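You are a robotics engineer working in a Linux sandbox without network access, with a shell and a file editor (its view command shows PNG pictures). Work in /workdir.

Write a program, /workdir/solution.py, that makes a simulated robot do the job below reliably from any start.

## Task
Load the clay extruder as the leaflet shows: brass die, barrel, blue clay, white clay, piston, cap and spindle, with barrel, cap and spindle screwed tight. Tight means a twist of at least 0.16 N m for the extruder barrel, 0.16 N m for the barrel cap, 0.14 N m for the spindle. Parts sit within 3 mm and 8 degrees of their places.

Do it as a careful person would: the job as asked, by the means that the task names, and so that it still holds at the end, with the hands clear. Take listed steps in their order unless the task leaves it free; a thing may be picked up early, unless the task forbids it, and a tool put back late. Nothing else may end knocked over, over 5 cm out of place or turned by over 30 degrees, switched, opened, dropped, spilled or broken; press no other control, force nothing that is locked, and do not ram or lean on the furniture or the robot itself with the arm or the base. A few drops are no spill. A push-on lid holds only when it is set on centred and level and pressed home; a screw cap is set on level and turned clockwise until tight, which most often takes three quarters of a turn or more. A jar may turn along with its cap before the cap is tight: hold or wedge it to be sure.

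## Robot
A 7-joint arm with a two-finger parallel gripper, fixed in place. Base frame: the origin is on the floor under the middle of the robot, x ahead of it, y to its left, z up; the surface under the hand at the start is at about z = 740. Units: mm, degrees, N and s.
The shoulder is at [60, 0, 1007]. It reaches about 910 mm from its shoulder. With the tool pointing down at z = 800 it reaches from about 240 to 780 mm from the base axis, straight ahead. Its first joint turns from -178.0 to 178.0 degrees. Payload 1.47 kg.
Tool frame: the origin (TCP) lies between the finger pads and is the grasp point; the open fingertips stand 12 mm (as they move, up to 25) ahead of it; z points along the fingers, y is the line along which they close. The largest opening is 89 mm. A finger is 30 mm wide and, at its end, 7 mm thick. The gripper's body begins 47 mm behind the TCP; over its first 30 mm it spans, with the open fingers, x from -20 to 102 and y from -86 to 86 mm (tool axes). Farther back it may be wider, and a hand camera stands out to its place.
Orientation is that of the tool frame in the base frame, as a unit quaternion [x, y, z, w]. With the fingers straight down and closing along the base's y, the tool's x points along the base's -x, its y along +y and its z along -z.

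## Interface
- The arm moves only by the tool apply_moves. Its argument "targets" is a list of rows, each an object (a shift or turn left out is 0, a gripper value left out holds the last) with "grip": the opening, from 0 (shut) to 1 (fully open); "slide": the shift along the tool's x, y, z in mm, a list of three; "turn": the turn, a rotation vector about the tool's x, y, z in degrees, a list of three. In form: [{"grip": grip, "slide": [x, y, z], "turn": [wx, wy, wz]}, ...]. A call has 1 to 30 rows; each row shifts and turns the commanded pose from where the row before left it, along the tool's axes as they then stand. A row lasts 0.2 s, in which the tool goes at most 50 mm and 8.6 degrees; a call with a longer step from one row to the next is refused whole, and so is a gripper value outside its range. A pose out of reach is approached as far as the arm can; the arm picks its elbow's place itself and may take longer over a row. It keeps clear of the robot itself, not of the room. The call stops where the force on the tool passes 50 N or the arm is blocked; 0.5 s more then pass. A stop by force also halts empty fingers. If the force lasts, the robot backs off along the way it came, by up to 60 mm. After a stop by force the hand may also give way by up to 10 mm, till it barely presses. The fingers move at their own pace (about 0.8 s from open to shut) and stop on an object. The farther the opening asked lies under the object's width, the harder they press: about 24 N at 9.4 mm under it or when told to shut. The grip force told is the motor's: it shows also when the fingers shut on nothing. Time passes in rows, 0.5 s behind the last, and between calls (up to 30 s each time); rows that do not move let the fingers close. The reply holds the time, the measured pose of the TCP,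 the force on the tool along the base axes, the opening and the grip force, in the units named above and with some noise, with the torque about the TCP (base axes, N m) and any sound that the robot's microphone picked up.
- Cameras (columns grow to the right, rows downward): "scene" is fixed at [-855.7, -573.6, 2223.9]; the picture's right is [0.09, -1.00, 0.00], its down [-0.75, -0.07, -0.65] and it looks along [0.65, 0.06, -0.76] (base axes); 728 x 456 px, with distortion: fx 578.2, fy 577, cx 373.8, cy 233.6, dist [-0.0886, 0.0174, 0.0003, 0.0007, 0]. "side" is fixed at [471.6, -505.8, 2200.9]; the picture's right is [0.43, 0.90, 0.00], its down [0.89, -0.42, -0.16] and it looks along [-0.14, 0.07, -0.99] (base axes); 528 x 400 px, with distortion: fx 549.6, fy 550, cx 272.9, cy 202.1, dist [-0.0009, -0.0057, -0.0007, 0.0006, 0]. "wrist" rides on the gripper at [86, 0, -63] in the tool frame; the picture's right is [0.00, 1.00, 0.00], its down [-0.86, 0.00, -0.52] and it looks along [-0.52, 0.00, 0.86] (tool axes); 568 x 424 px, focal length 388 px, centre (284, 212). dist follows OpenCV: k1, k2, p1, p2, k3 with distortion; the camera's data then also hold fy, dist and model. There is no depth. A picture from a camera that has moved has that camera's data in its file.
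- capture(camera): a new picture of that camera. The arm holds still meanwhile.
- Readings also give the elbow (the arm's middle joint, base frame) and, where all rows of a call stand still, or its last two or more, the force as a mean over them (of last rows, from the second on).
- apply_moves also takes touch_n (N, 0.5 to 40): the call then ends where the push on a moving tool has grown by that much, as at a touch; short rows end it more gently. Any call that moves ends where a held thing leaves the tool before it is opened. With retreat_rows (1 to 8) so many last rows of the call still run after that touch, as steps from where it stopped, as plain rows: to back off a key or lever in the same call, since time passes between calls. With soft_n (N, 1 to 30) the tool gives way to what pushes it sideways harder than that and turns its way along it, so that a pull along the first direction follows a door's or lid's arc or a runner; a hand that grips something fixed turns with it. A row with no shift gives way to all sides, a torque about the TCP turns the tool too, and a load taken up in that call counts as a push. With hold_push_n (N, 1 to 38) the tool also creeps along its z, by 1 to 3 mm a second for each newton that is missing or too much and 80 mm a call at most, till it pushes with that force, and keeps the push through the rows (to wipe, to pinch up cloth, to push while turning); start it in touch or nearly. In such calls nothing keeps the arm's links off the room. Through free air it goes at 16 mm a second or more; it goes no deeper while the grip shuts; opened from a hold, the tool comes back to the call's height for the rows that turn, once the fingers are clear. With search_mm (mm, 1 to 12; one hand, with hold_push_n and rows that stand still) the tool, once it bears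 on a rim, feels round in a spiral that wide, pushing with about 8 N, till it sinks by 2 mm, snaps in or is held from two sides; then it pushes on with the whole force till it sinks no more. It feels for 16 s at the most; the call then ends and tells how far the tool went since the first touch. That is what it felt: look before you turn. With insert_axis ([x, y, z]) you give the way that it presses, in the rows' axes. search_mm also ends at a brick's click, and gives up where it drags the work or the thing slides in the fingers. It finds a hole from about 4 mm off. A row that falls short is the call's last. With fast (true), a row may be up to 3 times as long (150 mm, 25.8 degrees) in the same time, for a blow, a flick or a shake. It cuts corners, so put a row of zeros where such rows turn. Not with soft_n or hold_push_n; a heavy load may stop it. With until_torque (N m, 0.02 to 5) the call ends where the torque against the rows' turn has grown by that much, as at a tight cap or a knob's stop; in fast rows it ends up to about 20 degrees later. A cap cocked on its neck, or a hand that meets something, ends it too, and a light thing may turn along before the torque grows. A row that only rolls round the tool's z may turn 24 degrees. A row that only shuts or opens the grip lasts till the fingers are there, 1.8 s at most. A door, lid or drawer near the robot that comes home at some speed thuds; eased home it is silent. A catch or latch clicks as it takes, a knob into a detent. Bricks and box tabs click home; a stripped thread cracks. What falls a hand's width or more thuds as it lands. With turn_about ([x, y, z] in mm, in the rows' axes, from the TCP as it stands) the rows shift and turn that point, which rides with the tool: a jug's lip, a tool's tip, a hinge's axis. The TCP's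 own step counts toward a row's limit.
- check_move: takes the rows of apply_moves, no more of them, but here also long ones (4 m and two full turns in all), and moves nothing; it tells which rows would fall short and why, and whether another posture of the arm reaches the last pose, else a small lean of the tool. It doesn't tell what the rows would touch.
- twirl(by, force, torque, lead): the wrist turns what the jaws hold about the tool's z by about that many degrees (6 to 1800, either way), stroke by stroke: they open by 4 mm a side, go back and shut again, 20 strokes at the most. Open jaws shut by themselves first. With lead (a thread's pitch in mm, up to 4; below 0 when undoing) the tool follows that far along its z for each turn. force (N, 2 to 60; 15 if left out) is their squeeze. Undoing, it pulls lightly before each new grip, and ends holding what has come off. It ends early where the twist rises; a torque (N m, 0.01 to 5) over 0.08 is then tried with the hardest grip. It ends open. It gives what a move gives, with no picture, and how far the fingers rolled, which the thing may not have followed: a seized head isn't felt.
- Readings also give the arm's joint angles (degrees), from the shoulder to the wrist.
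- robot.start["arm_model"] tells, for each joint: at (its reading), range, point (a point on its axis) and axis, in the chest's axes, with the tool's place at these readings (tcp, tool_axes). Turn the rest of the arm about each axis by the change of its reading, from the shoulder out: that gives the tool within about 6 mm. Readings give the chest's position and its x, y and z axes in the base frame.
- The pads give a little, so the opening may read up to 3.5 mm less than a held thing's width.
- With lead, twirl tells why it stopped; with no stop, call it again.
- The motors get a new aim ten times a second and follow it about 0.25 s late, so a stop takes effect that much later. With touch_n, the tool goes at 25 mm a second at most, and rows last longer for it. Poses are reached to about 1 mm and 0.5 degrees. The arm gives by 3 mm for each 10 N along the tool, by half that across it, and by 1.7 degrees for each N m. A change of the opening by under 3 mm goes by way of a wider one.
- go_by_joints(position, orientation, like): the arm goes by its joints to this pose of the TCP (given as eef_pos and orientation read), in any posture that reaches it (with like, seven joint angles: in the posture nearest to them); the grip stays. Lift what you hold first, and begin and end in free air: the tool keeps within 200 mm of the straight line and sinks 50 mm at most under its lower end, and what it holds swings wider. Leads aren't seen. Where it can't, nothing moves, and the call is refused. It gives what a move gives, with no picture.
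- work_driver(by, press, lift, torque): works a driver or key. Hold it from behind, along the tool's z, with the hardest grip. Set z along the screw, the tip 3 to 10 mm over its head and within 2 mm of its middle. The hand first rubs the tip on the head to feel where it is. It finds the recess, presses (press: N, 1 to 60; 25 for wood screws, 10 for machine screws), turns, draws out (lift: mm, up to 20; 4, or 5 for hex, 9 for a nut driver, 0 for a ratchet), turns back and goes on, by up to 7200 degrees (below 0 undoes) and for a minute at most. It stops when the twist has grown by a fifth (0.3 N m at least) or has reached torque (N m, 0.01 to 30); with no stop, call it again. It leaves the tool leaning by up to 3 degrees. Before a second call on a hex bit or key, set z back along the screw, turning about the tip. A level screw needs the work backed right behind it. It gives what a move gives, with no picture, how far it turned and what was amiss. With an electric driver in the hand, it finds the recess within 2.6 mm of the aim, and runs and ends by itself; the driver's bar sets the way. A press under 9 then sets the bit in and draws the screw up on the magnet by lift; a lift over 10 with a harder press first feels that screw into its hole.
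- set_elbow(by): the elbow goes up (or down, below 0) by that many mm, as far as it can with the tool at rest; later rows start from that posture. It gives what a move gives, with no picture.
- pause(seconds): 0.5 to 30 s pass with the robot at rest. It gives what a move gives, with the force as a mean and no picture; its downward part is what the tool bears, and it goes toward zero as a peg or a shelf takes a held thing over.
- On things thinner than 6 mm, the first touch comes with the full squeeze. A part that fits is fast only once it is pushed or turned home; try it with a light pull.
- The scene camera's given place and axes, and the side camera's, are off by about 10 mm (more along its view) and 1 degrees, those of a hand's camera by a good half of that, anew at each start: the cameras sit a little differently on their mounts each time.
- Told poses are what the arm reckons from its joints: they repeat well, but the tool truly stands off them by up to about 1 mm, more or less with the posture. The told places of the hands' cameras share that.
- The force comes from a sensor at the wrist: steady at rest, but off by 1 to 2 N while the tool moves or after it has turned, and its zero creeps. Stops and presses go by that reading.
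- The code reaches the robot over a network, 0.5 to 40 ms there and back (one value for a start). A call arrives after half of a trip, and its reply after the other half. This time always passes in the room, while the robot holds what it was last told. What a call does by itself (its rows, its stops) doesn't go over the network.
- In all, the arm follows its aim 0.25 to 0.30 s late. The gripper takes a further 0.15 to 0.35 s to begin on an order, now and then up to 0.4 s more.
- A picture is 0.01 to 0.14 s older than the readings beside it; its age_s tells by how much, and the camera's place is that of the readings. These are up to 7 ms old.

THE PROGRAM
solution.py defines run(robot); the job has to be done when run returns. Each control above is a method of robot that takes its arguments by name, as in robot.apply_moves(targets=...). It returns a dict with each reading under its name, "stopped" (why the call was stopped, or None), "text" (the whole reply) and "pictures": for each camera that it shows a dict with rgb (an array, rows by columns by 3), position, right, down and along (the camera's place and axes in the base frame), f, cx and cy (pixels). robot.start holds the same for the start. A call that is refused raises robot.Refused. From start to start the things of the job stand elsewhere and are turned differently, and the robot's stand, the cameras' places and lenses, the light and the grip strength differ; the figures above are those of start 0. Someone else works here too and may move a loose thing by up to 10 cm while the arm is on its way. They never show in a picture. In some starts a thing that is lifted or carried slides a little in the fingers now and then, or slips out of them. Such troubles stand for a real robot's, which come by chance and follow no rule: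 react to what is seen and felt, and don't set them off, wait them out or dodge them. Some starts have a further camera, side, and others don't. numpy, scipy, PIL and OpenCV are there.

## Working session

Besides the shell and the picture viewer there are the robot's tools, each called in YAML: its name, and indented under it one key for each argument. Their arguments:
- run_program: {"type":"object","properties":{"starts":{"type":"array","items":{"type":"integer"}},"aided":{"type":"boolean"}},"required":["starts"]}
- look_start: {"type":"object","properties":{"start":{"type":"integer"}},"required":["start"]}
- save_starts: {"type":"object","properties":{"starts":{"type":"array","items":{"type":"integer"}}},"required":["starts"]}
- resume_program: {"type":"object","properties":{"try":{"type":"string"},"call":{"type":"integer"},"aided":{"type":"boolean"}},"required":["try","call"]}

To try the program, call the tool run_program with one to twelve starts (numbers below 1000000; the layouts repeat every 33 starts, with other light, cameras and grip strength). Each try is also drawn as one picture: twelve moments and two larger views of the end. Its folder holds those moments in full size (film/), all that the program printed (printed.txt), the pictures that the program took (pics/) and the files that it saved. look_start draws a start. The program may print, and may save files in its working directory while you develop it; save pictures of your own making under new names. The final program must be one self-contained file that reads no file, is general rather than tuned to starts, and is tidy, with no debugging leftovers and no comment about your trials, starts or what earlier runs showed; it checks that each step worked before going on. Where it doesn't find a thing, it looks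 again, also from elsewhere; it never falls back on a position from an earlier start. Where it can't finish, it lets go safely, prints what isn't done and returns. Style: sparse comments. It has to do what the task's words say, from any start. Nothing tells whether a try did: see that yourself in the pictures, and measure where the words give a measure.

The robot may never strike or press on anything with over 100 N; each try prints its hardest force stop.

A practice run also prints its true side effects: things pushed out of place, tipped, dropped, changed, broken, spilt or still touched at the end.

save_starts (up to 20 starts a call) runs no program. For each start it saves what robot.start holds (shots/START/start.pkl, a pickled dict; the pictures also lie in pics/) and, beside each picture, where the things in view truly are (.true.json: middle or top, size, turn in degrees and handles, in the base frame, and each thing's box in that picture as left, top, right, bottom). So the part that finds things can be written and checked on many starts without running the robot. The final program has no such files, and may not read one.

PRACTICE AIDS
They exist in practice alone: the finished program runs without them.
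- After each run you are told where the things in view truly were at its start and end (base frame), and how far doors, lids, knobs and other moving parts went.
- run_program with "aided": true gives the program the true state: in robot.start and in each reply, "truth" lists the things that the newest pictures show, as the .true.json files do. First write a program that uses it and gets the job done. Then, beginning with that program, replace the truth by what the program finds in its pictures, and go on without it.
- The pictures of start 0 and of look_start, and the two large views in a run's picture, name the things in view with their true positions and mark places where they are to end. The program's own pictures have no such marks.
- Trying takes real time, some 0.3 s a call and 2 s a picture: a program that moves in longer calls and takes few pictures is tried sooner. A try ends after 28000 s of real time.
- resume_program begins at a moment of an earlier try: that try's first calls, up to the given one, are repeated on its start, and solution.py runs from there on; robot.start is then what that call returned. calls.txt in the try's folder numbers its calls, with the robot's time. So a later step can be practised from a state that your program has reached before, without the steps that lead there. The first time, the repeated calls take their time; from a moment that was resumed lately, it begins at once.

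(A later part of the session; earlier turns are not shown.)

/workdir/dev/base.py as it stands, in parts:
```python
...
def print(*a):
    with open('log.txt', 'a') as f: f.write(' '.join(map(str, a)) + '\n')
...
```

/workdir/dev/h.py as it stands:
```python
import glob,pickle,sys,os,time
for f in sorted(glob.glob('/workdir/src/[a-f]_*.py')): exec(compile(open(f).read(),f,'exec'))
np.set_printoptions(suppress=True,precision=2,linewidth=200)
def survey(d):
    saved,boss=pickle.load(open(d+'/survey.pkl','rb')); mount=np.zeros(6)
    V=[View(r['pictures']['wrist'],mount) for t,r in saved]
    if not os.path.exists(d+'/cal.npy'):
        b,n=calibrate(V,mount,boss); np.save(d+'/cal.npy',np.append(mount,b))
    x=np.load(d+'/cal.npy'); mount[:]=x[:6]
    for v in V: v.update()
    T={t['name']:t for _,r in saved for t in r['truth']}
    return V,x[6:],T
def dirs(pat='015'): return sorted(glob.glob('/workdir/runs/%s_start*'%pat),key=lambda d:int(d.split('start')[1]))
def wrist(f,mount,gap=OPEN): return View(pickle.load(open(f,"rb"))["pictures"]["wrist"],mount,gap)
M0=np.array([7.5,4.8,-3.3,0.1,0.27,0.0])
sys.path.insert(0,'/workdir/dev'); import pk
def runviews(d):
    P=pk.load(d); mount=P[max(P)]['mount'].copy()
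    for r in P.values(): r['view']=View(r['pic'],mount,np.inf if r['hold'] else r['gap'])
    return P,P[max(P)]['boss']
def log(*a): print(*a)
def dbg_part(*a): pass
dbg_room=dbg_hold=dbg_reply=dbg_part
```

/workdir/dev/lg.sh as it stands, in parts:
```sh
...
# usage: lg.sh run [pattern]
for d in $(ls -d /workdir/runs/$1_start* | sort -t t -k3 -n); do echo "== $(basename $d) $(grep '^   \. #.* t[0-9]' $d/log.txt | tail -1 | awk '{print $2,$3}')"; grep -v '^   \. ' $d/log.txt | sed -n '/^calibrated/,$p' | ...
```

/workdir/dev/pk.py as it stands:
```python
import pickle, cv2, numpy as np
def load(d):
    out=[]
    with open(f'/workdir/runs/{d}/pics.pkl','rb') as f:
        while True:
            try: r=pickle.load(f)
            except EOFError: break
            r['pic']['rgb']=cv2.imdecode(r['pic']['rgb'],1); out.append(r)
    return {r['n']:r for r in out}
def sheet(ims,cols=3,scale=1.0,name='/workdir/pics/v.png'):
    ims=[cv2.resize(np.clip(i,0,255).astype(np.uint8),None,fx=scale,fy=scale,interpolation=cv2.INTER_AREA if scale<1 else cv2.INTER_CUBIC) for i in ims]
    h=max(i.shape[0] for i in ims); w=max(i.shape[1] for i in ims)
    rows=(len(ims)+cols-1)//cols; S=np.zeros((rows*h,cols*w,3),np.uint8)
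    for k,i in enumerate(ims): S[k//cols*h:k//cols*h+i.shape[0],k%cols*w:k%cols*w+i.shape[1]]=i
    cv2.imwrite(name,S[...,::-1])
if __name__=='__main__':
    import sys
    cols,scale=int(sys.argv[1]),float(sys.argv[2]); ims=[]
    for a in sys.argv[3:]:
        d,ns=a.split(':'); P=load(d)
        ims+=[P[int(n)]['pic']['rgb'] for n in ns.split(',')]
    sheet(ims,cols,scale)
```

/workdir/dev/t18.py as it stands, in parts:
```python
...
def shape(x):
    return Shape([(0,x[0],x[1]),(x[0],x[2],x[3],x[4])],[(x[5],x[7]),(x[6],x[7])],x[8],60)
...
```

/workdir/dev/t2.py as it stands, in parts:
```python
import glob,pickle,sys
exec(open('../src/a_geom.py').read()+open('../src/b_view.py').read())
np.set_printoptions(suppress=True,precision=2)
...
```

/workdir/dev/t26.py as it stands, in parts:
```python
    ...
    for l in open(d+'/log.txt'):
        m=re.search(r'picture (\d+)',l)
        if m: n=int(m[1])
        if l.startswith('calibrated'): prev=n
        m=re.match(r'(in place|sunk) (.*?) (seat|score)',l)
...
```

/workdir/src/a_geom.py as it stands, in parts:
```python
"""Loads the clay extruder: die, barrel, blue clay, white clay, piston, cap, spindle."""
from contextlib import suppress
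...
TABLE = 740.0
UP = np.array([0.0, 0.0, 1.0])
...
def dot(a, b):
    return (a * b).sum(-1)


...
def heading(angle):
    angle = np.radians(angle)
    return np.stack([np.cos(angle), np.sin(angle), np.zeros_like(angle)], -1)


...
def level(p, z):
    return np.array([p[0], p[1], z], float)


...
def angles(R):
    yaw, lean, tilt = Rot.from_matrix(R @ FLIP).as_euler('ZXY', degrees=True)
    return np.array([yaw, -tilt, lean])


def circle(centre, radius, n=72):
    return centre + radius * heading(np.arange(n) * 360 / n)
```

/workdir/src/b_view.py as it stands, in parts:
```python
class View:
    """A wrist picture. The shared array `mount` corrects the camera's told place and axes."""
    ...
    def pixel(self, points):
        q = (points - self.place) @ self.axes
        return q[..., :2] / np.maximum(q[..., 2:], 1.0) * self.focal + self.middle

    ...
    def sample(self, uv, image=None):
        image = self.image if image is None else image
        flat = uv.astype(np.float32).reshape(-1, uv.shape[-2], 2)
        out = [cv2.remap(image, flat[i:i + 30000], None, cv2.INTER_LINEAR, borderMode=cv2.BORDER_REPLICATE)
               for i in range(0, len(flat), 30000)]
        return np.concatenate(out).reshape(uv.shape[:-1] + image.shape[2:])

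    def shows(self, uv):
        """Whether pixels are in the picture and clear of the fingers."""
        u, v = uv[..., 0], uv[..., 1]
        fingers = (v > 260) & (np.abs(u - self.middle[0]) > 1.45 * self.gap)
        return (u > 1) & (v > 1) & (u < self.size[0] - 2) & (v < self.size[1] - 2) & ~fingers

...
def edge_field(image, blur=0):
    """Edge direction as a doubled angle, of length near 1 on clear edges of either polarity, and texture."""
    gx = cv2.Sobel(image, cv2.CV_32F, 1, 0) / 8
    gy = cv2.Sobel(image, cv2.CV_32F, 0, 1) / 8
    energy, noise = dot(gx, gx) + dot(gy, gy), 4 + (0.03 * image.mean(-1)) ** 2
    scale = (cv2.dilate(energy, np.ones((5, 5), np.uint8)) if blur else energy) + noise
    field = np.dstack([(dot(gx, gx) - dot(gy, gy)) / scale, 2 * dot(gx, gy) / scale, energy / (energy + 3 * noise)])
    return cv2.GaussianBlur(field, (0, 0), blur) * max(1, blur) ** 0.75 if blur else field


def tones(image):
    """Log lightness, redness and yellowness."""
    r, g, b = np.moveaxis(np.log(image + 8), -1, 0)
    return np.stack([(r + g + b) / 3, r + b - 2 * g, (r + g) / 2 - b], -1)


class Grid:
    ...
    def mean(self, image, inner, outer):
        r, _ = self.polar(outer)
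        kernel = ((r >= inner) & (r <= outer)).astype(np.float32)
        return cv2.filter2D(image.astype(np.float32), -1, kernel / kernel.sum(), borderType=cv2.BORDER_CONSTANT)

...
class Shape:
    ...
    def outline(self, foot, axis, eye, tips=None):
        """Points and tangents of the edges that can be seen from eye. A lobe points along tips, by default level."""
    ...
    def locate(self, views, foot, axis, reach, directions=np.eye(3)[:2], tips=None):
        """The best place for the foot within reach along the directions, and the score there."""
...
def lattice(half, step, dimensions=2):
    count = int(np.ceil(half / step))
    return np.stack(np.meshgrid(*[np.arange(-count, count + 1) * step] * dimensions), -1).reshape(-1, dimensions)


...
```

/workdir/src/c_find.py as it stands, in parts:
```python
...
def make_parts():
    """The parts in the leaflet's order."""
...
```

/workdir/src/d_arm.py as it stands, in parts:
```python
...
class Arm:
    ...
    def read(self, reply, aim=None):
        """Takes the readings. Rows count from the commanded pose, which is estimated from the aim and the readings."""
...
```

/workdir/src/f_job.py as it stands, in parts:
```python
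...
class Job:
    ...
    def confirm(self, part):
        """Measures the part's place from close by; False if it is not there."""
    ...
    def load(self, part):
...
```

View /workdir/pics/v.png

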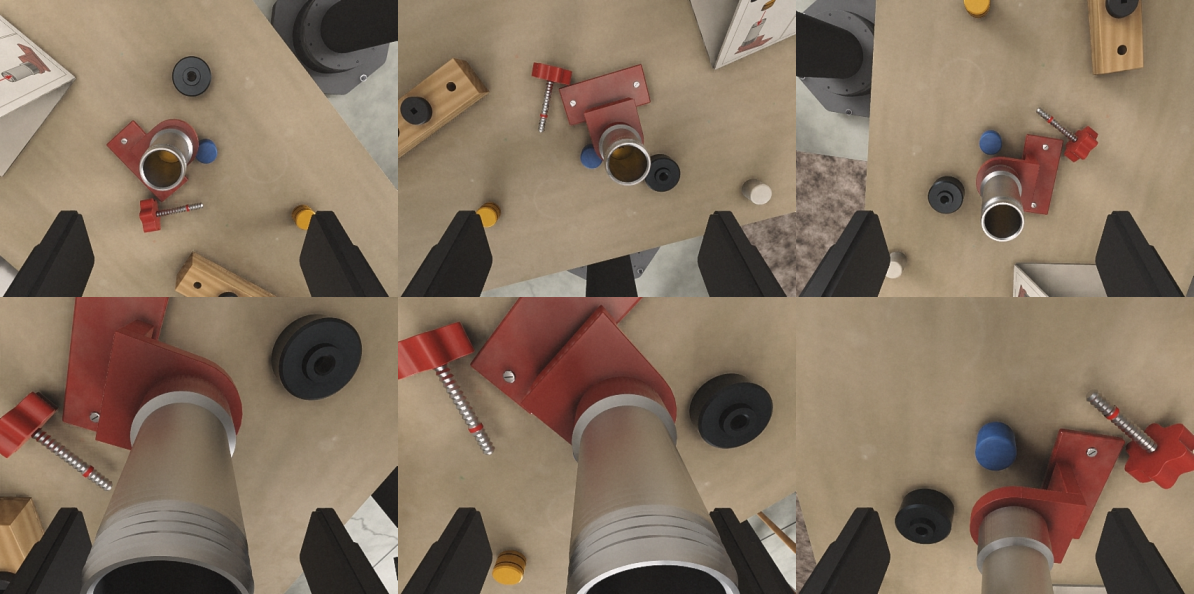

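```bash
cd /workdir && for s in 15 16; do echo == $s; grep -E 'picture|^find barrel|TRUE barrel|SLIP barrel|TROUBLE|put down|plan|confirm' runs/025_start$s/log.txt | sed -n '/SLIP barrel/,$p' | sed -E 's/   \. #[0-9]+ picture /p/' | tr '\n' '~' | sed -E 's/(p[0-9]+)~/\1 /g' | tr '~' '\n' | head -24 | cut -c1-200; done
```

```text
== 15
SLIP barrel at [581.  320.2 958.9] row 8 of 14
TROUBLE barrel the held thing left the tool
p39 p40 p41 p42 find barrel [(0.26, 93, ([595.3, 185.3, 763.8])), (0.17, 93, ([318.9, 202.2, 763.8])), (0.17, 0, ([583.7, 227.7, 792.2])), (0.16, 93, ([593.7, 193.2, 763.8]))]
  TRUE barrel [594.0, 186.0, 764.0] tilt 93 yaw -162.0 err [ 1.4 -1.  -0.2] -179.3
p43 p44 p45 find barrel [(0.3, 93, ([595.1, 185.8, 763.8])), (0.3, 93, ([595.1, 185.8, 763.8])), (0.19, 93, ([593.9, 189.8, 763.8])), (0.14, 93, ([608.4, 162.1, 763.8]))]
  TRUE barrel [594.0, 186.0, 764.0] tilt 93 yaw -162.0 err [ 1.2 -0.4 -0.2] -179.4
plan barrel 6.4 [109.  40.   0.] theta -53 57
p46 confirm barrel 0.24 [0.3 0.2 0. ]
  TRUE barrel [594.0, 186.0, 764.0] tilt 93 yaw -162.0 err [ 1.5 -0.2 -0.2] -179.4
put down barrel [ 738.5 -115.1  765.2] [-0.4  0.9  0. ]
p47 p48 p49 find barrel [(0.22, 93, ([544.8, -67.2, 763.8])), (0.22, 93, ([544.8, -67.2, 763.8])), (0.19, 93, ([511.3, -19.7, 763.8])), (0.14, 93, ([ 491.9, -120.2,  763.8]))]
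  TRUE barrel [711.0, -68.0, 764.0] tilt 93 yaw 25.0 err [-166.2    1.1   -0.2] 157.0
p50 p51 p52 find barrel [(0.07, 180, ([573.2, -66.8, 792.2])), (0.06, 93, ([594.2, -25.3, 763.8])), (0.05, 93, ([510.4, -46.6, 763.8])), (0.04, 0, ([585. , -56. , 792.2]))]
find barrel [(0.22, 93, ([544.8, -67.2, 763.8])), (0.19, 93, ([511.3, -19.7, 763.8])), (0.14, 93, ([ 491.9, -120.2,  763.8])), (0.13, 93, ([ 496.5, -149.8,  763.8]))]
  TRUE barrel [711.0, -68.0, 764.0] tilt 93 yaw 25.0 err [-166.2    1.1   -0.2] 157.0
p53 p54 p55 find barrel [(0.08, 180, ([576.3, -65.4, 792.2])), (0.07, 93, ([525. , -67.5, 763.8])), (0.06, 93, ([594.6, -26. , 763.8])), (0.04, 0, ([585.7, -56.4, 792.2]))]
find barrel [(0.22, 93, ([544.8, -67.2, 763.8])), (0.19, 93, ([511.3, -19.7, 763.8])), (0.14, 93, ([ 491.9, -120.2,  763.8])), (0.13, 93, ([ 496.5, -149.8,  763.8]))]
  TRUE barrel [711.0, -68.0, 764.0] tilt 93 yaw 25.0 err [-166.2    1.1   -0.2] 157.0
p56 p57 p58 find barrel [(0.07, 0, ([530.5, -25.8, 792.2])), (0.07, 93, ([524.2, -67. , 763.8])), (0.06, 93, ([594.5, -25.6, 763.8])), (0.05, 180, ([522.6, -62.2, 792.2]))]
p59 p60 p61 p62 p63 p64 p65 p66 p67 p68 p69 find barrel [(0.14, 93, ([130.8, 311.1, 763.8])), (0.14, 93, ([486.5, 871. , 763.8])), (0.14, 93, ([351.7, 167.6, 763.8])), (0.11, 93, ([211.1, 267.7, 763.8
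TROUBLE barrel it is not to be seen
p70 p71 p72 p73 find barrel [(0.18, 93, ([318.9, 201.7, 763.8])), (0.15, 93, ([394.4, 127.6, 763.8])), (0.15, 180, ([406.7, 160.5, 792.2])), (0.08, 180, ([532.8, 482.1, 792.2]))]
  TRUE barrel [711.0, -68.0, 764.0] tilt 93 yaw 25.0 err [-392.4  270.    -0.2] -161.6
p74 p75 p76 find barrel [(0.1, 93, ([322. , 170.4, 763.8])), (0.1, 93, ([240.3, 247.9, 763.8])), (0.1, 93, ([285.9, 205.5, 763.8])), (0.05, 180, ([342.9, 227.6, 792.2]))]
== 16
SLIP barrel at [492.6 414.3 959.4] row 5 of 8
TROUBLE barrel the held thing left the tool
p51 p52 p53 p54 find barrel [(0.23, 93, ([613.5, 439.8, 763.8])), (0.21, 180, ([609.6, 443.1, 792.2])), (0.19, 93, ([586.5, 437.1, 763.8])), (0.16, 180, ([660.4, 415.2, 792.2]))]
  TRUE barrel [612.0, 446.0, 764.0] tilt 93 yaw 90.0 err [ 1.7 -6.2 -0.2] 14.6
p55 p56 p57 find barrel [(0.37, 93, ([613. , 445.1, 763.8])), (0.37, 93, ([613. , 445.3, 763.8])), (0.37, 93, ([613. , 445.3, 763.8])), (0.07, 180, ([591. , 412.2, 792.2]))]
  TRUE barrel [612.0, 446.0, 764.0] tilt 93 yaw 90.0 err [ 1.3 -0.8 -0.2] 16.0
plan barrel 15.5 [ 17.  20. -10.] theta 113 57
p58 confirm barrel 0.40 [0.2 0.9 0. ]
  TRUE barrel [612.0, 446.0, 764.0] tilt 93 yaw 90.0 err [ 1.6 -0.1 -0.2] 15.7
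put down barrel [677.5  35.9 765.3] [-0. -1. -0.]
p59 p60 p61 find barrel [(0.18, 93, ([428.4,  61.5, 763.8])), (0.16, 93, ([420.2, -79.5, 763.8])), (0.15, 93, ([438.5, -15.3, 763.8])), (0.14, 93, ([534.7, -71.8, 763.8]))]
  TRUE barrel [678.0, -17.0, 764.0] tilt 93 yaw -28.0 err [-249.6   78.2   -0.2] 27.4
p62 p63 p64 find barrel [(0.09, 93, ([380.5,  24.1, 763.8])), (0.08, 93, ([445.6,  33.5, 763.8])), (0.08, 0, ([404.8,  48.6, 792.2])), (0.08, 93, ([445.6,  33.4, 763.8]))]
find barrel [(0.18, 93, ([428.4,  61.5, 763.8])), (0.16, 93, ([420.2, -79.5, 763.8])), (0.15, 93, ([438.5, -15.3, 763.8])), (0.14, 93, ([534.7, -71.8, 763.8]))]
  TRUE barrel [678.0, -17.0, 764.0] tilt 93 yaw -28.0 err [-249.6   78.2   -0.2] 27.4
p65 p66 p67 find barrel [(0.09, 93, ([382.1,  25.7, 763.8])), (0.08, 0, ([405.1,  48.4, 792.2])), (0.08, 93, ([446. ,  33.4, 763.8])), (0.08, 180, ([405.1,  48.5, 792.2]))]
find barrel [(0.18, 93, ([428.4,  61.5, 763.8])), (0.16, 93, ([420.2, -79.5, 763.8])), (0.15, 93, ([438.5, -15.3, 763.8])), (0.14, 93, ([534.7, -71.8, 763.8]))]
  TRUE barrel [678.0, -17.0, 764.0] tilt 93 yaw -28.0 err [-249.6   78.2   -0.2] 27.4
p68 p69 p70 find barrel [(0.09, 0, ([406. ,  48.4, 792.2])), (0.08, 93, ([380.7,  24.6, 763.8])), (0.08, 93, ([374.5,  84.7, 763.8])), (0.08, 180, ([404.3,  48.2, 792.2]))]
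p71 p72 p73 p74 p75 p76 p77 p78 p79 p80 p81 find barrel [(0.18, 180, ([ 672.9, -177.4,  792.2])), (0.14, 180, ([219.7, 290. , 792.2])), (0.13, 93, ([403.3,  60.1, 763.8])), (0.12, 93, ([314. , 185.3, 
  TRUE barrel [678.0, -17.0, 764.0] tilt 93 yaw -28.0 err [  -5.1 -160.4   27.9] 
p82 p83 p84 find barrel [(0.08, 93, ([ 655.7, -180.5,  763.8])), (0.08, 93, ([ 654.3, -182.2,  763.8])), (0.07, 180, ([ 685.4, -215.2,  792.2])), (0.05, 0, ([ 639.8, -179.4,  792.2]))]
find barrel [(0.14, 180, ([219.7, 290. , 792.2])), (0.13, 93, ([403.3,  60.1, 763.8])), (0.12, 93, ([314. , 185.3, 763.8])), (0.11, 0, ([434. , 240.4, 792.2]))]
TROUBLE barrel it is not to be seen
```

```bash
cd /workdir && python3 dev/pk.py 3 0.7 025_start15:43,44,46,47,48,49 025_start16:59,60,61
```

```text
(no output)
```

View /workdir/pics/v.png

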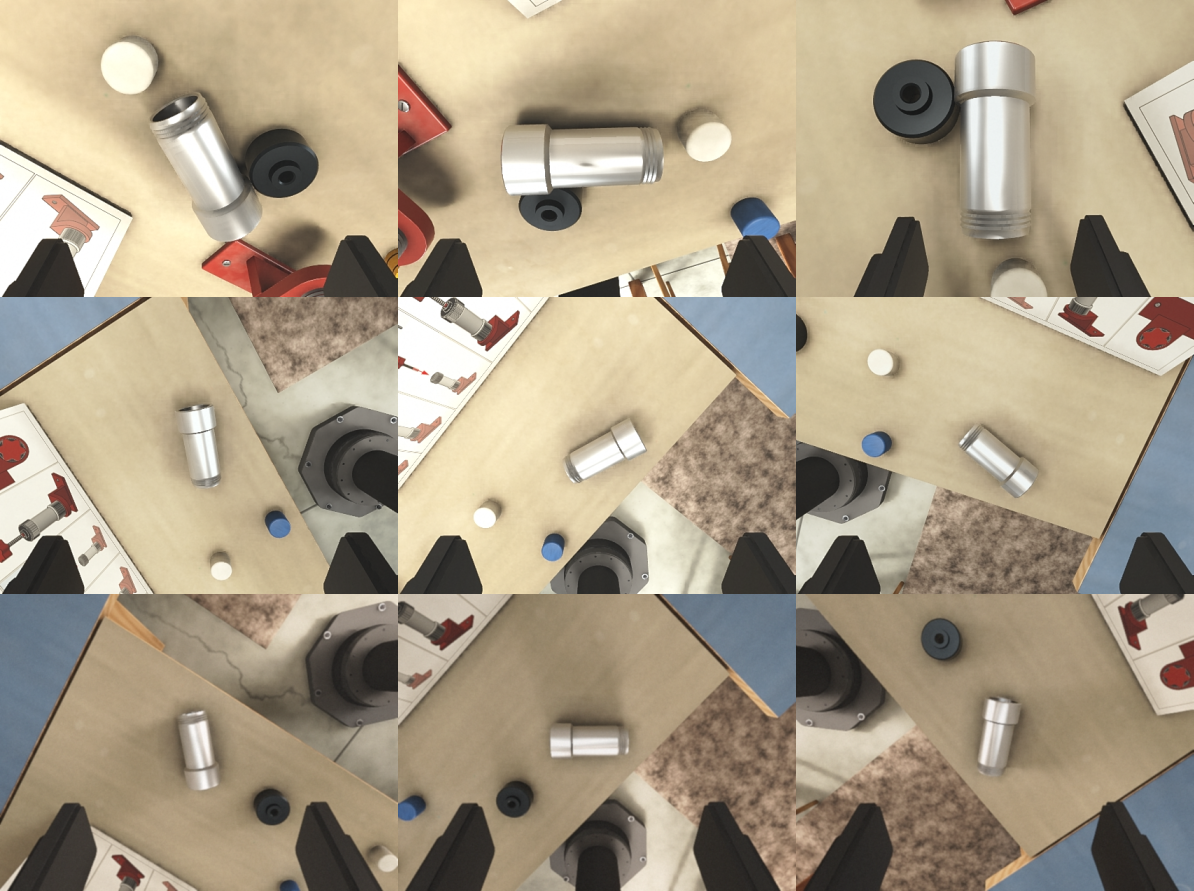

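```bash
cd /workdir && grep -E 'picture|confirm brass|TRUE brass|plan brass|see_offset|HOLD' runs/025_start15/log.txt | sed -n '/plan brass/,$p' | head -8 | cut -c1-200; for r in 018 020 023 024 025; do for d in runs/${r}_start*; do echo -n "$(basename $d) "; grep -A1 -m1 '^confirm brass' $d/log.txt | tr '\n' ' ' | sed -E 's/TRUE.*err//' | cut -c1-100; grep -m1 '^plan brass' $d/log.txt | cut -c15-60; done; done | paste - - | cut -c1-170
```

```text
plan brass die 4.8 [115.   8.   0.] theta 8 52
   . #77 picture 24
confirm brass die 0.38 [-2.7  5.4  0. ]
  TRUE brass die [471.0, 595.0, 774.0] tilt 0 yaw -43.0 err [-2.2  5.5  0. ] 
  HOLD brass die [471.0, 595.0, 774.0] tilt 0 mine 0.2 err(tool) [5.9 0.9 0.9] off axis [-42.5 287.7]
   . #81 picture 25
see_offset brass die [-0.2  0.3 -0. ] 0.20
  HOLD brass die [471.0, 595.0, 774.0] tilt 0 mine 0.2 err(tool) [5.7 0.9 0.8] off axis [-42.5 287.7]
018_start0 confirm brass die 0.45 [1.  0.6 0. ]    [-0.6 -0.4  0. ]  	 2.3 [61. -0.  0.] theta 0 52
018_start1 confirm brass die 0.47 [0.6 0.6 0. ]    [ 1.5 -0.7  0. ]  	 2.2 [146.  -0.   0.] theta 0 52
018_start21 confirm brass die 0.58 [-1.6 -1.   0. ]    [0.2 0.4 0. ]  	 8.1 [95. 40.  0.] theta 40 52
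018_start3 confirm brass die 0.43 [ 0.5 -0.3  0. ]    [-0.3  0.8  0. ]  	 2.2 [41. -0.  0.] theta 0 52
020_start1 confirm brass die 0.47 [0.2 0.7 0. ]    [ 1.  -0.8  0. ]  	 2.2 [146.  -0.   0.] theta 0 52
020_start14 confirm brass die 0.37 [-0.4 -2.6  0. ]    [-0.2  0.2  0. ]  	 2.3 [129.  -0.   0.] theta 0 52
020_start2 confirm brass die 0.36 [-0.6 -0.8  0. ]    [ 0.7 -1.4  0. ]  	 2.1 [-104.   -0.    0.] theta 0 52
020_start21 confirm brass die 0.60 [-0.9  0.5  0. ]    [0.1 0.6 0. ]  	 8.0 [95. 40.  0.] theta 40 52
020_start3 confirm brass die 0.43 [0.4 0.1 0. ]    [-0.3  1.4  0. ]  	 2.2 [41. -0.  0.] theta 0 52
020_start32 confirm brass die 0.42 [0.2 0.5 0. ]    [ 0.5 -0.4  0. ]  	 4.3 [133.   8.   0.] theta 8 52
023_start1 confirm brass die 0.45 [-0.1  0.3  0. ]    [ 0.9 -0.8  0. ]  	 2.2 [146.  -0.   0.] theta 0 52
023_start21 confirm brass die 0.48 [-2.7  0.7  0. ]    [0.7 0.9 0. ]  	 8.0 [95. 40.  0.] theta 40 52
023_start3 confirm brass die 0.43 [-0.2 -0.6  0. ]    [-1.   0.8  0. ]  	 2.2 [41. -0.  0.] theta 0 52
023_start32 confirm brass die 0.46 [ 0.2 -0.4  0. ]    [ 0.2 -0.7  0. ]  	 4.4 [133.   8.   0.] theta 8 52
023_start5 confirm brass die 0.41 [0.6 0.7 0. ]    [-1.5  1.5  0. ]  	 2.1 [154.  -0.   0.] theta 0 52
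023_start6 confirm brass die 0.38 [ 0.5 -0.6  0. ]    [-0.2  1.1  0. ]  	 4.8 [-62. -16.   0.] theta -16 52
024_start1 confirm brass die 0.46 [0.5 0.3 0. ]    [ 1.4 -0.6  0. ]  	 2.2 [146.  -0.   0.] theta 0 52
024_start12 confirm brass die 0.42 [-0.6 -0.3  0. ]    [0.1 0.4 0. ]  	 2.1 [112.  -0.   0.] theta 0 52
024_start21 confirm brass die 0.58 [-1.6  0.1  0. ]    [-0.1  0.8  0. ]  	 8.1 [95. 40.  0.] theta 40 52
024_start7 confirm brass die 0.42 [-0.3  0.   0. ]    [ 1. -1.  0.]  	 2.0 [112.  -0.   0.] theta 0 52
025_start13 confirm brass die 0.38 [ 1.2 -0.8  0. ]    [-1.6  0.1  0. ]  	 2.3 [-116.   -0.    0.] theta 0 52
025_start15 confirm brass die 0.38 [-2.7  5.4  0. ]    [-2.2  5.5  0. ]  	 4.8 [115.   8.   0.] theta 8 52
025_start16 confirm brass die 0.49 [0.6 0.5 0. ]    [ 0.  -0.6  0. ]  	 2.1 [130.  -0.   0.] theta 0 52
025_start17 confirm brass die 0.41 [-0.3  0.1  0. ]    [-0.4 -0.2  0. ]  	 2.2 [140.  -0.   0.] theta 0 52
```

```bash
cd /workdir && cat > dev/t27.py <<'E'
exec(open('/workdir/dev/h.py').read())
P,boss=runviews('025_start15'); v=P[24]['view']; die=make_parts()[0]
ims=[]
for foot in ([471,595,762.],[468.8,600.5,762.],None):
    im=cv2.resize(P[24]['pic']['rgb'],None,fx=3,fy=3,interpolation=cv2.INTER_CUBIC)
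    if foot:
        foot,s=die.shape.locate([v],np.array(foot),UP,1.5); print(foot,s)
        pts,_=die.shape.outline(foot,UP,v.place)
        for u in v.pixel(pts): cv2.circle(im,tuple(((u+.5)*3-.5).round().astype(int)),1,(0,0,255),-1)
    c=(v.pixel(np.array([471,595,780.]))*3).astype(int); ims.append(im[c[1]-200:c[1]+200,c[0]-200:c[0]+200])
pk.sheet(ims,3)
E
python3 dev/t27.py
```

```text
[471.74 594.19 762.  ] 0.4265595723994588
[468.8  600.57 762.  ] 0.37642903843950376
```

View /workdir/pics/v.png

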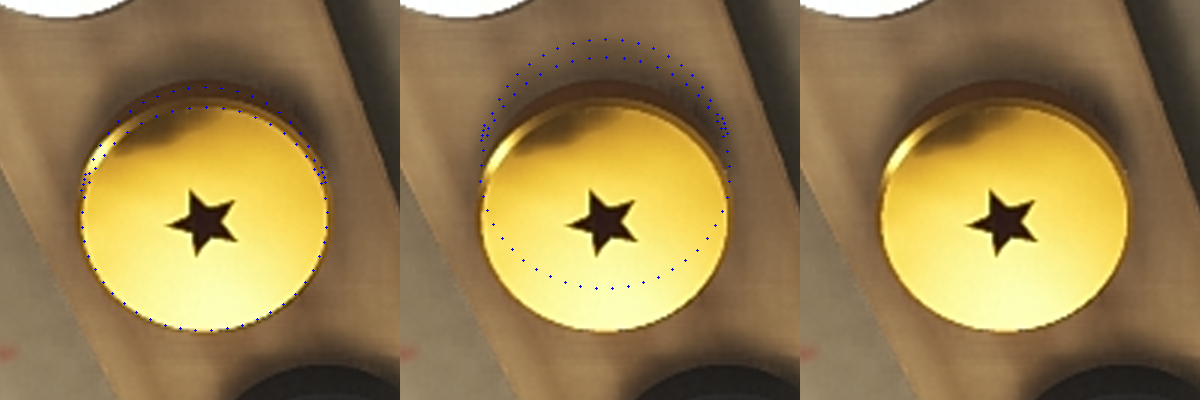

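```bash
cd /workdir && cat > dev/t28.py <<'E'
# regression: confirm (upright) on all saved pre-grasp pictures
exec(open('/workdir/dev/h.py').read())
import re
LEN={'brass die': 24, 'barrel': 105, 'blue clay': 27, 'white clay': 27, 'piston': 22, 'cap': 30, 'spindle': 88}
def cases():
    f='/workdir/dev/confirm.pkl'
    if os.path.exists(f): return pickle.load(open(f,'rb'))
    out=[]
    for d in sum([dirs(r) for r in ('018','020','023','024','025')],[]):
        P=pk.load(os.path.basename(d)); mount=P[max(P)]['mount']; txt=open(d+'/log.txt').read()
        for m in re.finditer(r'picture (\d+)\nconfirm ([a-z ]+) ([\d.]+) .*\n  TRUE [a-z ]+ (\[.*?\]) tilt (\d+)',txt):
            if m[5]=='0' and m[2]!='spindle' and float(m[3])>0.2:
                r=P[int(m[1])]; out.append((os.path.basename(d),int(m[1]),m[2],np.array(eval(m[4])),r['pic'],mount,r['gap']))
    pickle.dump(out,open(f,'wb')); return out
def test(C):
    rng=np.random.default_rng(0); parts={p.name:p for p in make_parts()}; R={}
    for d,n,name,c,pic,mount,gap in C:
        v=View(pic,mount,gap); p=parts[name]; foot=c-UP*LEN[name]/2; foot[2]=TABLE+(22 if foot[2]>755 else 0)
        f,s=p.shape.locate([v],foot+np.append(rng.normal(0,1.5,2),0),UP,8)
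        false=max(p.shape.locate([v],foot+30*heading(a),UP,8)[1] for a in (0,120,240))
        e=np.linalg.norm((f-c)[:2]); R.setdefault(name,[]).append((e,s,false))
        if e>3.2: print('  bad',d,n,name,(f-c)[:2],round(s,2))
    for k,x in R.items():
        x=np.array(x); print(k,len(x),'err mean %.2f max %.1f'%(x[:,0].mean(),x[:,0].max()),'score min %.2f med %.2f'%(x[:,1].min(),np.median(x[:,1])),'false max %.2f med %.2f'%(x[:,2].max(),np.median(x[:,2])))
if sys.argv[0].endswith('t28.py'):
    C=cases(); test(C)
    for k,w in ((3,7),(6,7),(3,5)):
        def edge_field(image, blur=0):
            gx = cv2.Sobel(image, cv2.CV_32F, 1, 0) / 8
            gy = cv2.Sobel(image, cv2.CV_32F, 0, 1) / 8
            energy, noise = dot(gx, gx) + dot(gy, gy), 4 + (0.03 * image.mean(-1)) ** 2
            scale = (cv2.dilate(energy, np.ones((5, 5), np.uint8))+k*cv2.erode(cv2.blur(energy,(3,3)),np.ones((w,w),np.uint8)) if blur else energy) + noise
            field = np.dstack([(dot(gx, gx) - dot(gy, gy)) / scale, 2 * dot(gx, gy) / scale, energy / (energy + 3 * noise)])
            return cv2.GaussianBlur(field, (0, 0), blur) * max(1, blur) ** 0.75 if blur else field
        print('--',k,w); test(C)
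E
time python3 dev/t28.py
```

```text
  bad 018_start3 22 brass die [5.27 4.91] 0.37
  bad 020_start3 22 brass die [5.34 5.27] 0.37
  bad 023_start3 22 brass die [4.61 4.87] 0.36
  bad 023_start21 24 barrel [4.19 2.75] 0.31
  bad 024_start21 26 barrel [3.4  2.66] 0.3
  bad 025_start15 24 brass die [-2.24  5.55] 0.38
brass die 32 err mean 1.89 max 7.5 score min 0.33 med 0.41 false max 0.26 med 0.11
barrel 26 err mean 1.27 max 5.0 score min 0.29 med 0.37 false max 0.14 med 0.11
blue clay 22 err mean 1.27 max 2.2 score min 0.40 med 0.54 false max 0.14 med 0.11
white clay 20 err mean 1.00 max 2.9 score min 0.34 med 0.43 false max 0.20 med 0.11
piston 19 err mean 1.02 max 2.1 score min 0.38 med 0.42 false max 0.13 med 0.08
cap 19 err mean 1.09 max 1.8 score min 0.27 med 0.36 false max 0.08 med 0.05
-- 3 7
  bad 023_start21 24 barrel [4.19 2.75] 0.28
  bad 024_start21 26 barrel [3.4  2.66] 0.27
brass die 32 err mean 1.17 max 2.6 score min 0.30 med 0.41 false max 0.23 med 0.09
barrel 26 err mean 1.27 max 5.0 score min 0.27 med 0.34 false max 0.13 med 0.09
blue clay 22 err mean 1.25 max 2.2 score min 0.36 med 0.49 false max 0.12 med 0.10
white clay 20 err mean 0.99 max 2.9 score min 0.31 med 0.39 false max 0.16 med 0.10
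piston 19 err mean 1.03 max 2.1 score min 0.34 med 0.38 false max 0.10 med 0.07
cap 19 err mean 1.09 max 1.8 score min 0.26 med 0.35 false max 0.06 med 0.04
-- 6 7
  bad 023_start21 24 barrel [4.19 2.84] 0.26
brass die 32 err mean 1.05 max 2.6 score min 0.29 med 0.40 false max 0.20 med 0.08
barrel 26 err mean 1.20 max 5.1 score min 0.25 med 0.33 false max 0.12 med 0.09
blue clay 22 err mean 1.24 max 2.2 score min 0.33 med 0.45 false max 0.16 med 0.10
white clay 20 err mean 1.00 max 2.9 score min 0.29 med 0.37 false max 0.13 med 0.09
piston 19 err mean 1.03 max 2.1 score min 0.31 med 0.35 false max 0.09 med 0.06
cap 19 err mean 1.10 max 1.8 score min 0.25 med 0.34 false max 0.05 med 0.04
-- 3 5
  bad 023_start21 24 barrel [4.19 2.75] 0.25
  bad 024_start21 26 barrel [3.4  2.66] 0.25
brass die 32 err mean 1.15 max 2.6 score min 0.27 med 0.38 false max 0.20 med 0.08
barrel 26 err mean 1.27 max 5.0 score min 0.25 med 0.32 false max 0.12 med 0.08
blue clay 22 err mean 1.25 max 2.2 score min 0.32 med 0.42 false max 0.11 med 0.09
white clay 20 err mean 1.00 max 2.9 score min 0.28 med 0.36 false max 0.14 med 0.09
piston 19 err mean 1.05 max 2.2 score min 0.30 med 0.33 false max 0.09 med 0.06
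cap 19 err mean 1.09 max 1.8 score min 0.24 med 0.33 false max 0.06 med 0.04
real	1m37.217s
user	1m32.562s
sys	0m4.752s
```

```bash
cd /workdir && python3 - <<'E'
import re
s=open('src/b_view.py').read()
old="""    scale = (cv2.dilate(energy, np.ones((5, 5), np.uint8)) if blur else energy) + noise
"""
new="""    shading = cv2.erode(cv2.blur(energy, (3, 3)), np.ones((7, 7), np.uint8))
    scale = (cv2.dilate(energy, np.ones((5, 5), np.uint8)) + 3 * shading if blur else energy) + noise
"""
assert old in s
open('src/b_view.py','w').write(s.replace(old,new))
E
cat > dev/t27.py <<'E'
exec(open('/workdir/dev/h.py').read())
P,boss=runviews('023_start21'); v=P[24]['view']; part=make_parts()[1]
c=np.array([t for t in P[24]['truth'] if t['name']=='extruder barrel'][0]['centre']); print(c, P[24]['p'], angles(P[24]['R']))
ims=[]
for reach in (1,8,None):
    im=cv2.resize(P[24]['pic']['rgb'],None,fx=2,fy=2,interpolation=cv2.INTER_CUBIC)
    if reach:
        foot,s=part.shape.locate([v],level(c,740),UP,reach); print(foot,s)
        pts,_=part.shape.outline(foot,UP,v.place)
        for u in v.pixel(pts): cv2.circle(im,tuple(((u+.5)*2-.5).round().astype(int)),1,(0,0,255),-1)
    ims.append(im[:700,368:768])
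pk.sheet(ims,3)
E
python3 dev/t27.py; grep -A3 -m1 '^confirm barrel' runs/023_start21/log.txt runs/024_start21/log.txt | cut -c1-170 | grep -v ' \. '
```

```text
[540. 363. 792.] [540.7 362.3 902.1] [36.98 -0.07  0.15]
[542.69 363.95 740.  ] 0.25787388584426985
[544.22 365.84 740.  ] 0.28113869540997255
runs/023_start21/log.txt:confirm barrel 0.31 [3.5 3.4 0. ]
runs/023_start21/log.txt-  TRUE barrel [540.0, 363.0, 792.0] tilt 0 yaw 28.0 err [4.2 2.7 0.5] 
--
runs/024_start21/log.txt:confirm barrel 0.30 [3. 3. 0.]
runs/024_start21/log.txt-  TRUE barrel [540.0, 363.0, 792.0] tilt 0 yaw 28.0 err [3.5 2.7 0.5] 
```

View /workdir/pics/v.png

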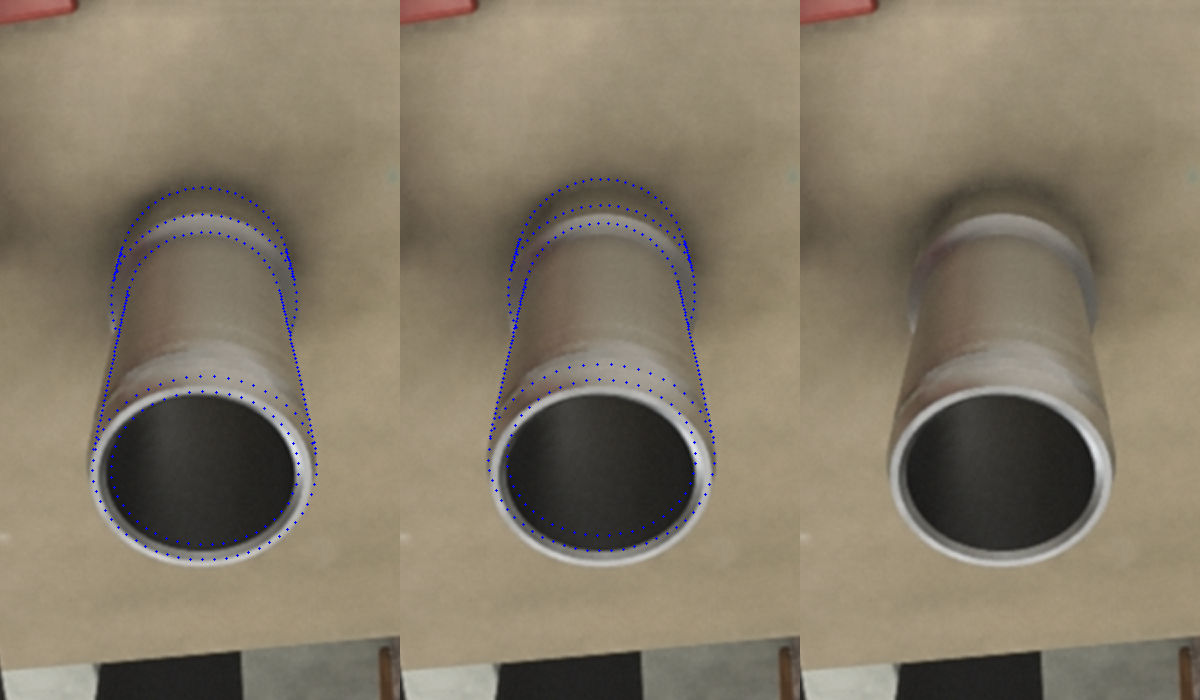

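```bash
cd /workdir && cat dev/drops.py | head -30; cat > dev/t29.py <<'E'
exec(open('/workdir/dev/h.py').read())
for d in dirs('021')+dirs('025'):
    P,boss=runviews(os.path.basename(d)); out=[]
    for n,r in P.items():
        for t in r['truth'] or []:
            if t['name']=='extruder barrel' and 85<t['tilt']<100 and not r['hold'] and t['centre'][2]<770:
                v=r['view']; c=np.array(t['centre'],float)
                if not v.shows(v.pixel(circle(c,50,8))).all(): continue
                a=tones(v.sample(v.pixel(c+8*UP+np.pad(lattice(12,2),((0,0),(0,1))))))
                b=np.median(tones(v.sample(v.pixel(circle(level(c,740),90)))),0)
                out.append(np.concatenate([np.median(a-b,0),(a-b).std(0)]))
    if out: print(os.path.basename(d),len(out),np.median(out,0),np.std(out,0)[:3])
E
python3 dev/t29.py
```

```text
exec(open('/workdir/dev/h.py').read())
import re
TN={'barrel': 'extruder barrel', 'blue clay': 'blue clay slug', 'white clay': 'white clay slug', 'cap': 'barrel cap'}
def drops(runs=('021',)):
    for run in runs:
      for d in dirs(run):
        name=os.path.basename(d); P,boss=runviews(name); txt=open(d+'/log.txt').read()
        for m in re.finditer(r'DROP (.*) tilt \d+ from \[(.*?)\] pics (\d+) (\d+) \(\[(.*?)\], (\d+), (.*?)\)',txt):
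            yield dict(run=name,P=P,boss=boss,part=m[1],near=np.array(m[2].split(),float),pics=list(range(int(m[3]),int(m[4])+1)),c=np.array(eval(m[5])),tilt=int(m[6]),yaw=float(m[7]),txt=txt)
if __name__=='__main__' and sys.argv[0].endswith('drops.py'):
    ims=[]
    for D in drops():
        v=nearest_views([D['P'][n]['view'] for n in D['pics']],D['c'],1)
        if not v: print('unseen',D['run'],D['part']); continue
        v=v[0]; u=v.pixel(D['c']); im=cv2.getRectSubPix(v.image,(110,110),tuple(map(float,u))); im=cv2.resize(im,None,fx=1.8,fy=1.8,interpolation=cv2.INTER_CUBIC)
        cv2.putText(im,'%s %s %d'%(D['run'][9:],D['part'],D['tilt']),(2,12),0,0.42,(255,255,0)); ims.append(im)
    pk.sheet(ims,7)
021_start9 7 [ 0.11  0.07 -0.16  0.25  0.01  0.04] [0.12 0.   0.01]
021_start11 1 [ 0.29  0.1  -0.25  0.14  0.01  0.05] [0. 0. 0.]
025_start15 27 [ 0.17  0.09 -0.2   0.11  0.01  0.04] [0.09 0.01 0.01]
025_start16 15 [ 0.36  0.08 -0.21  0.15  0.01  0.04] [0.08 0.01 0.02]
```

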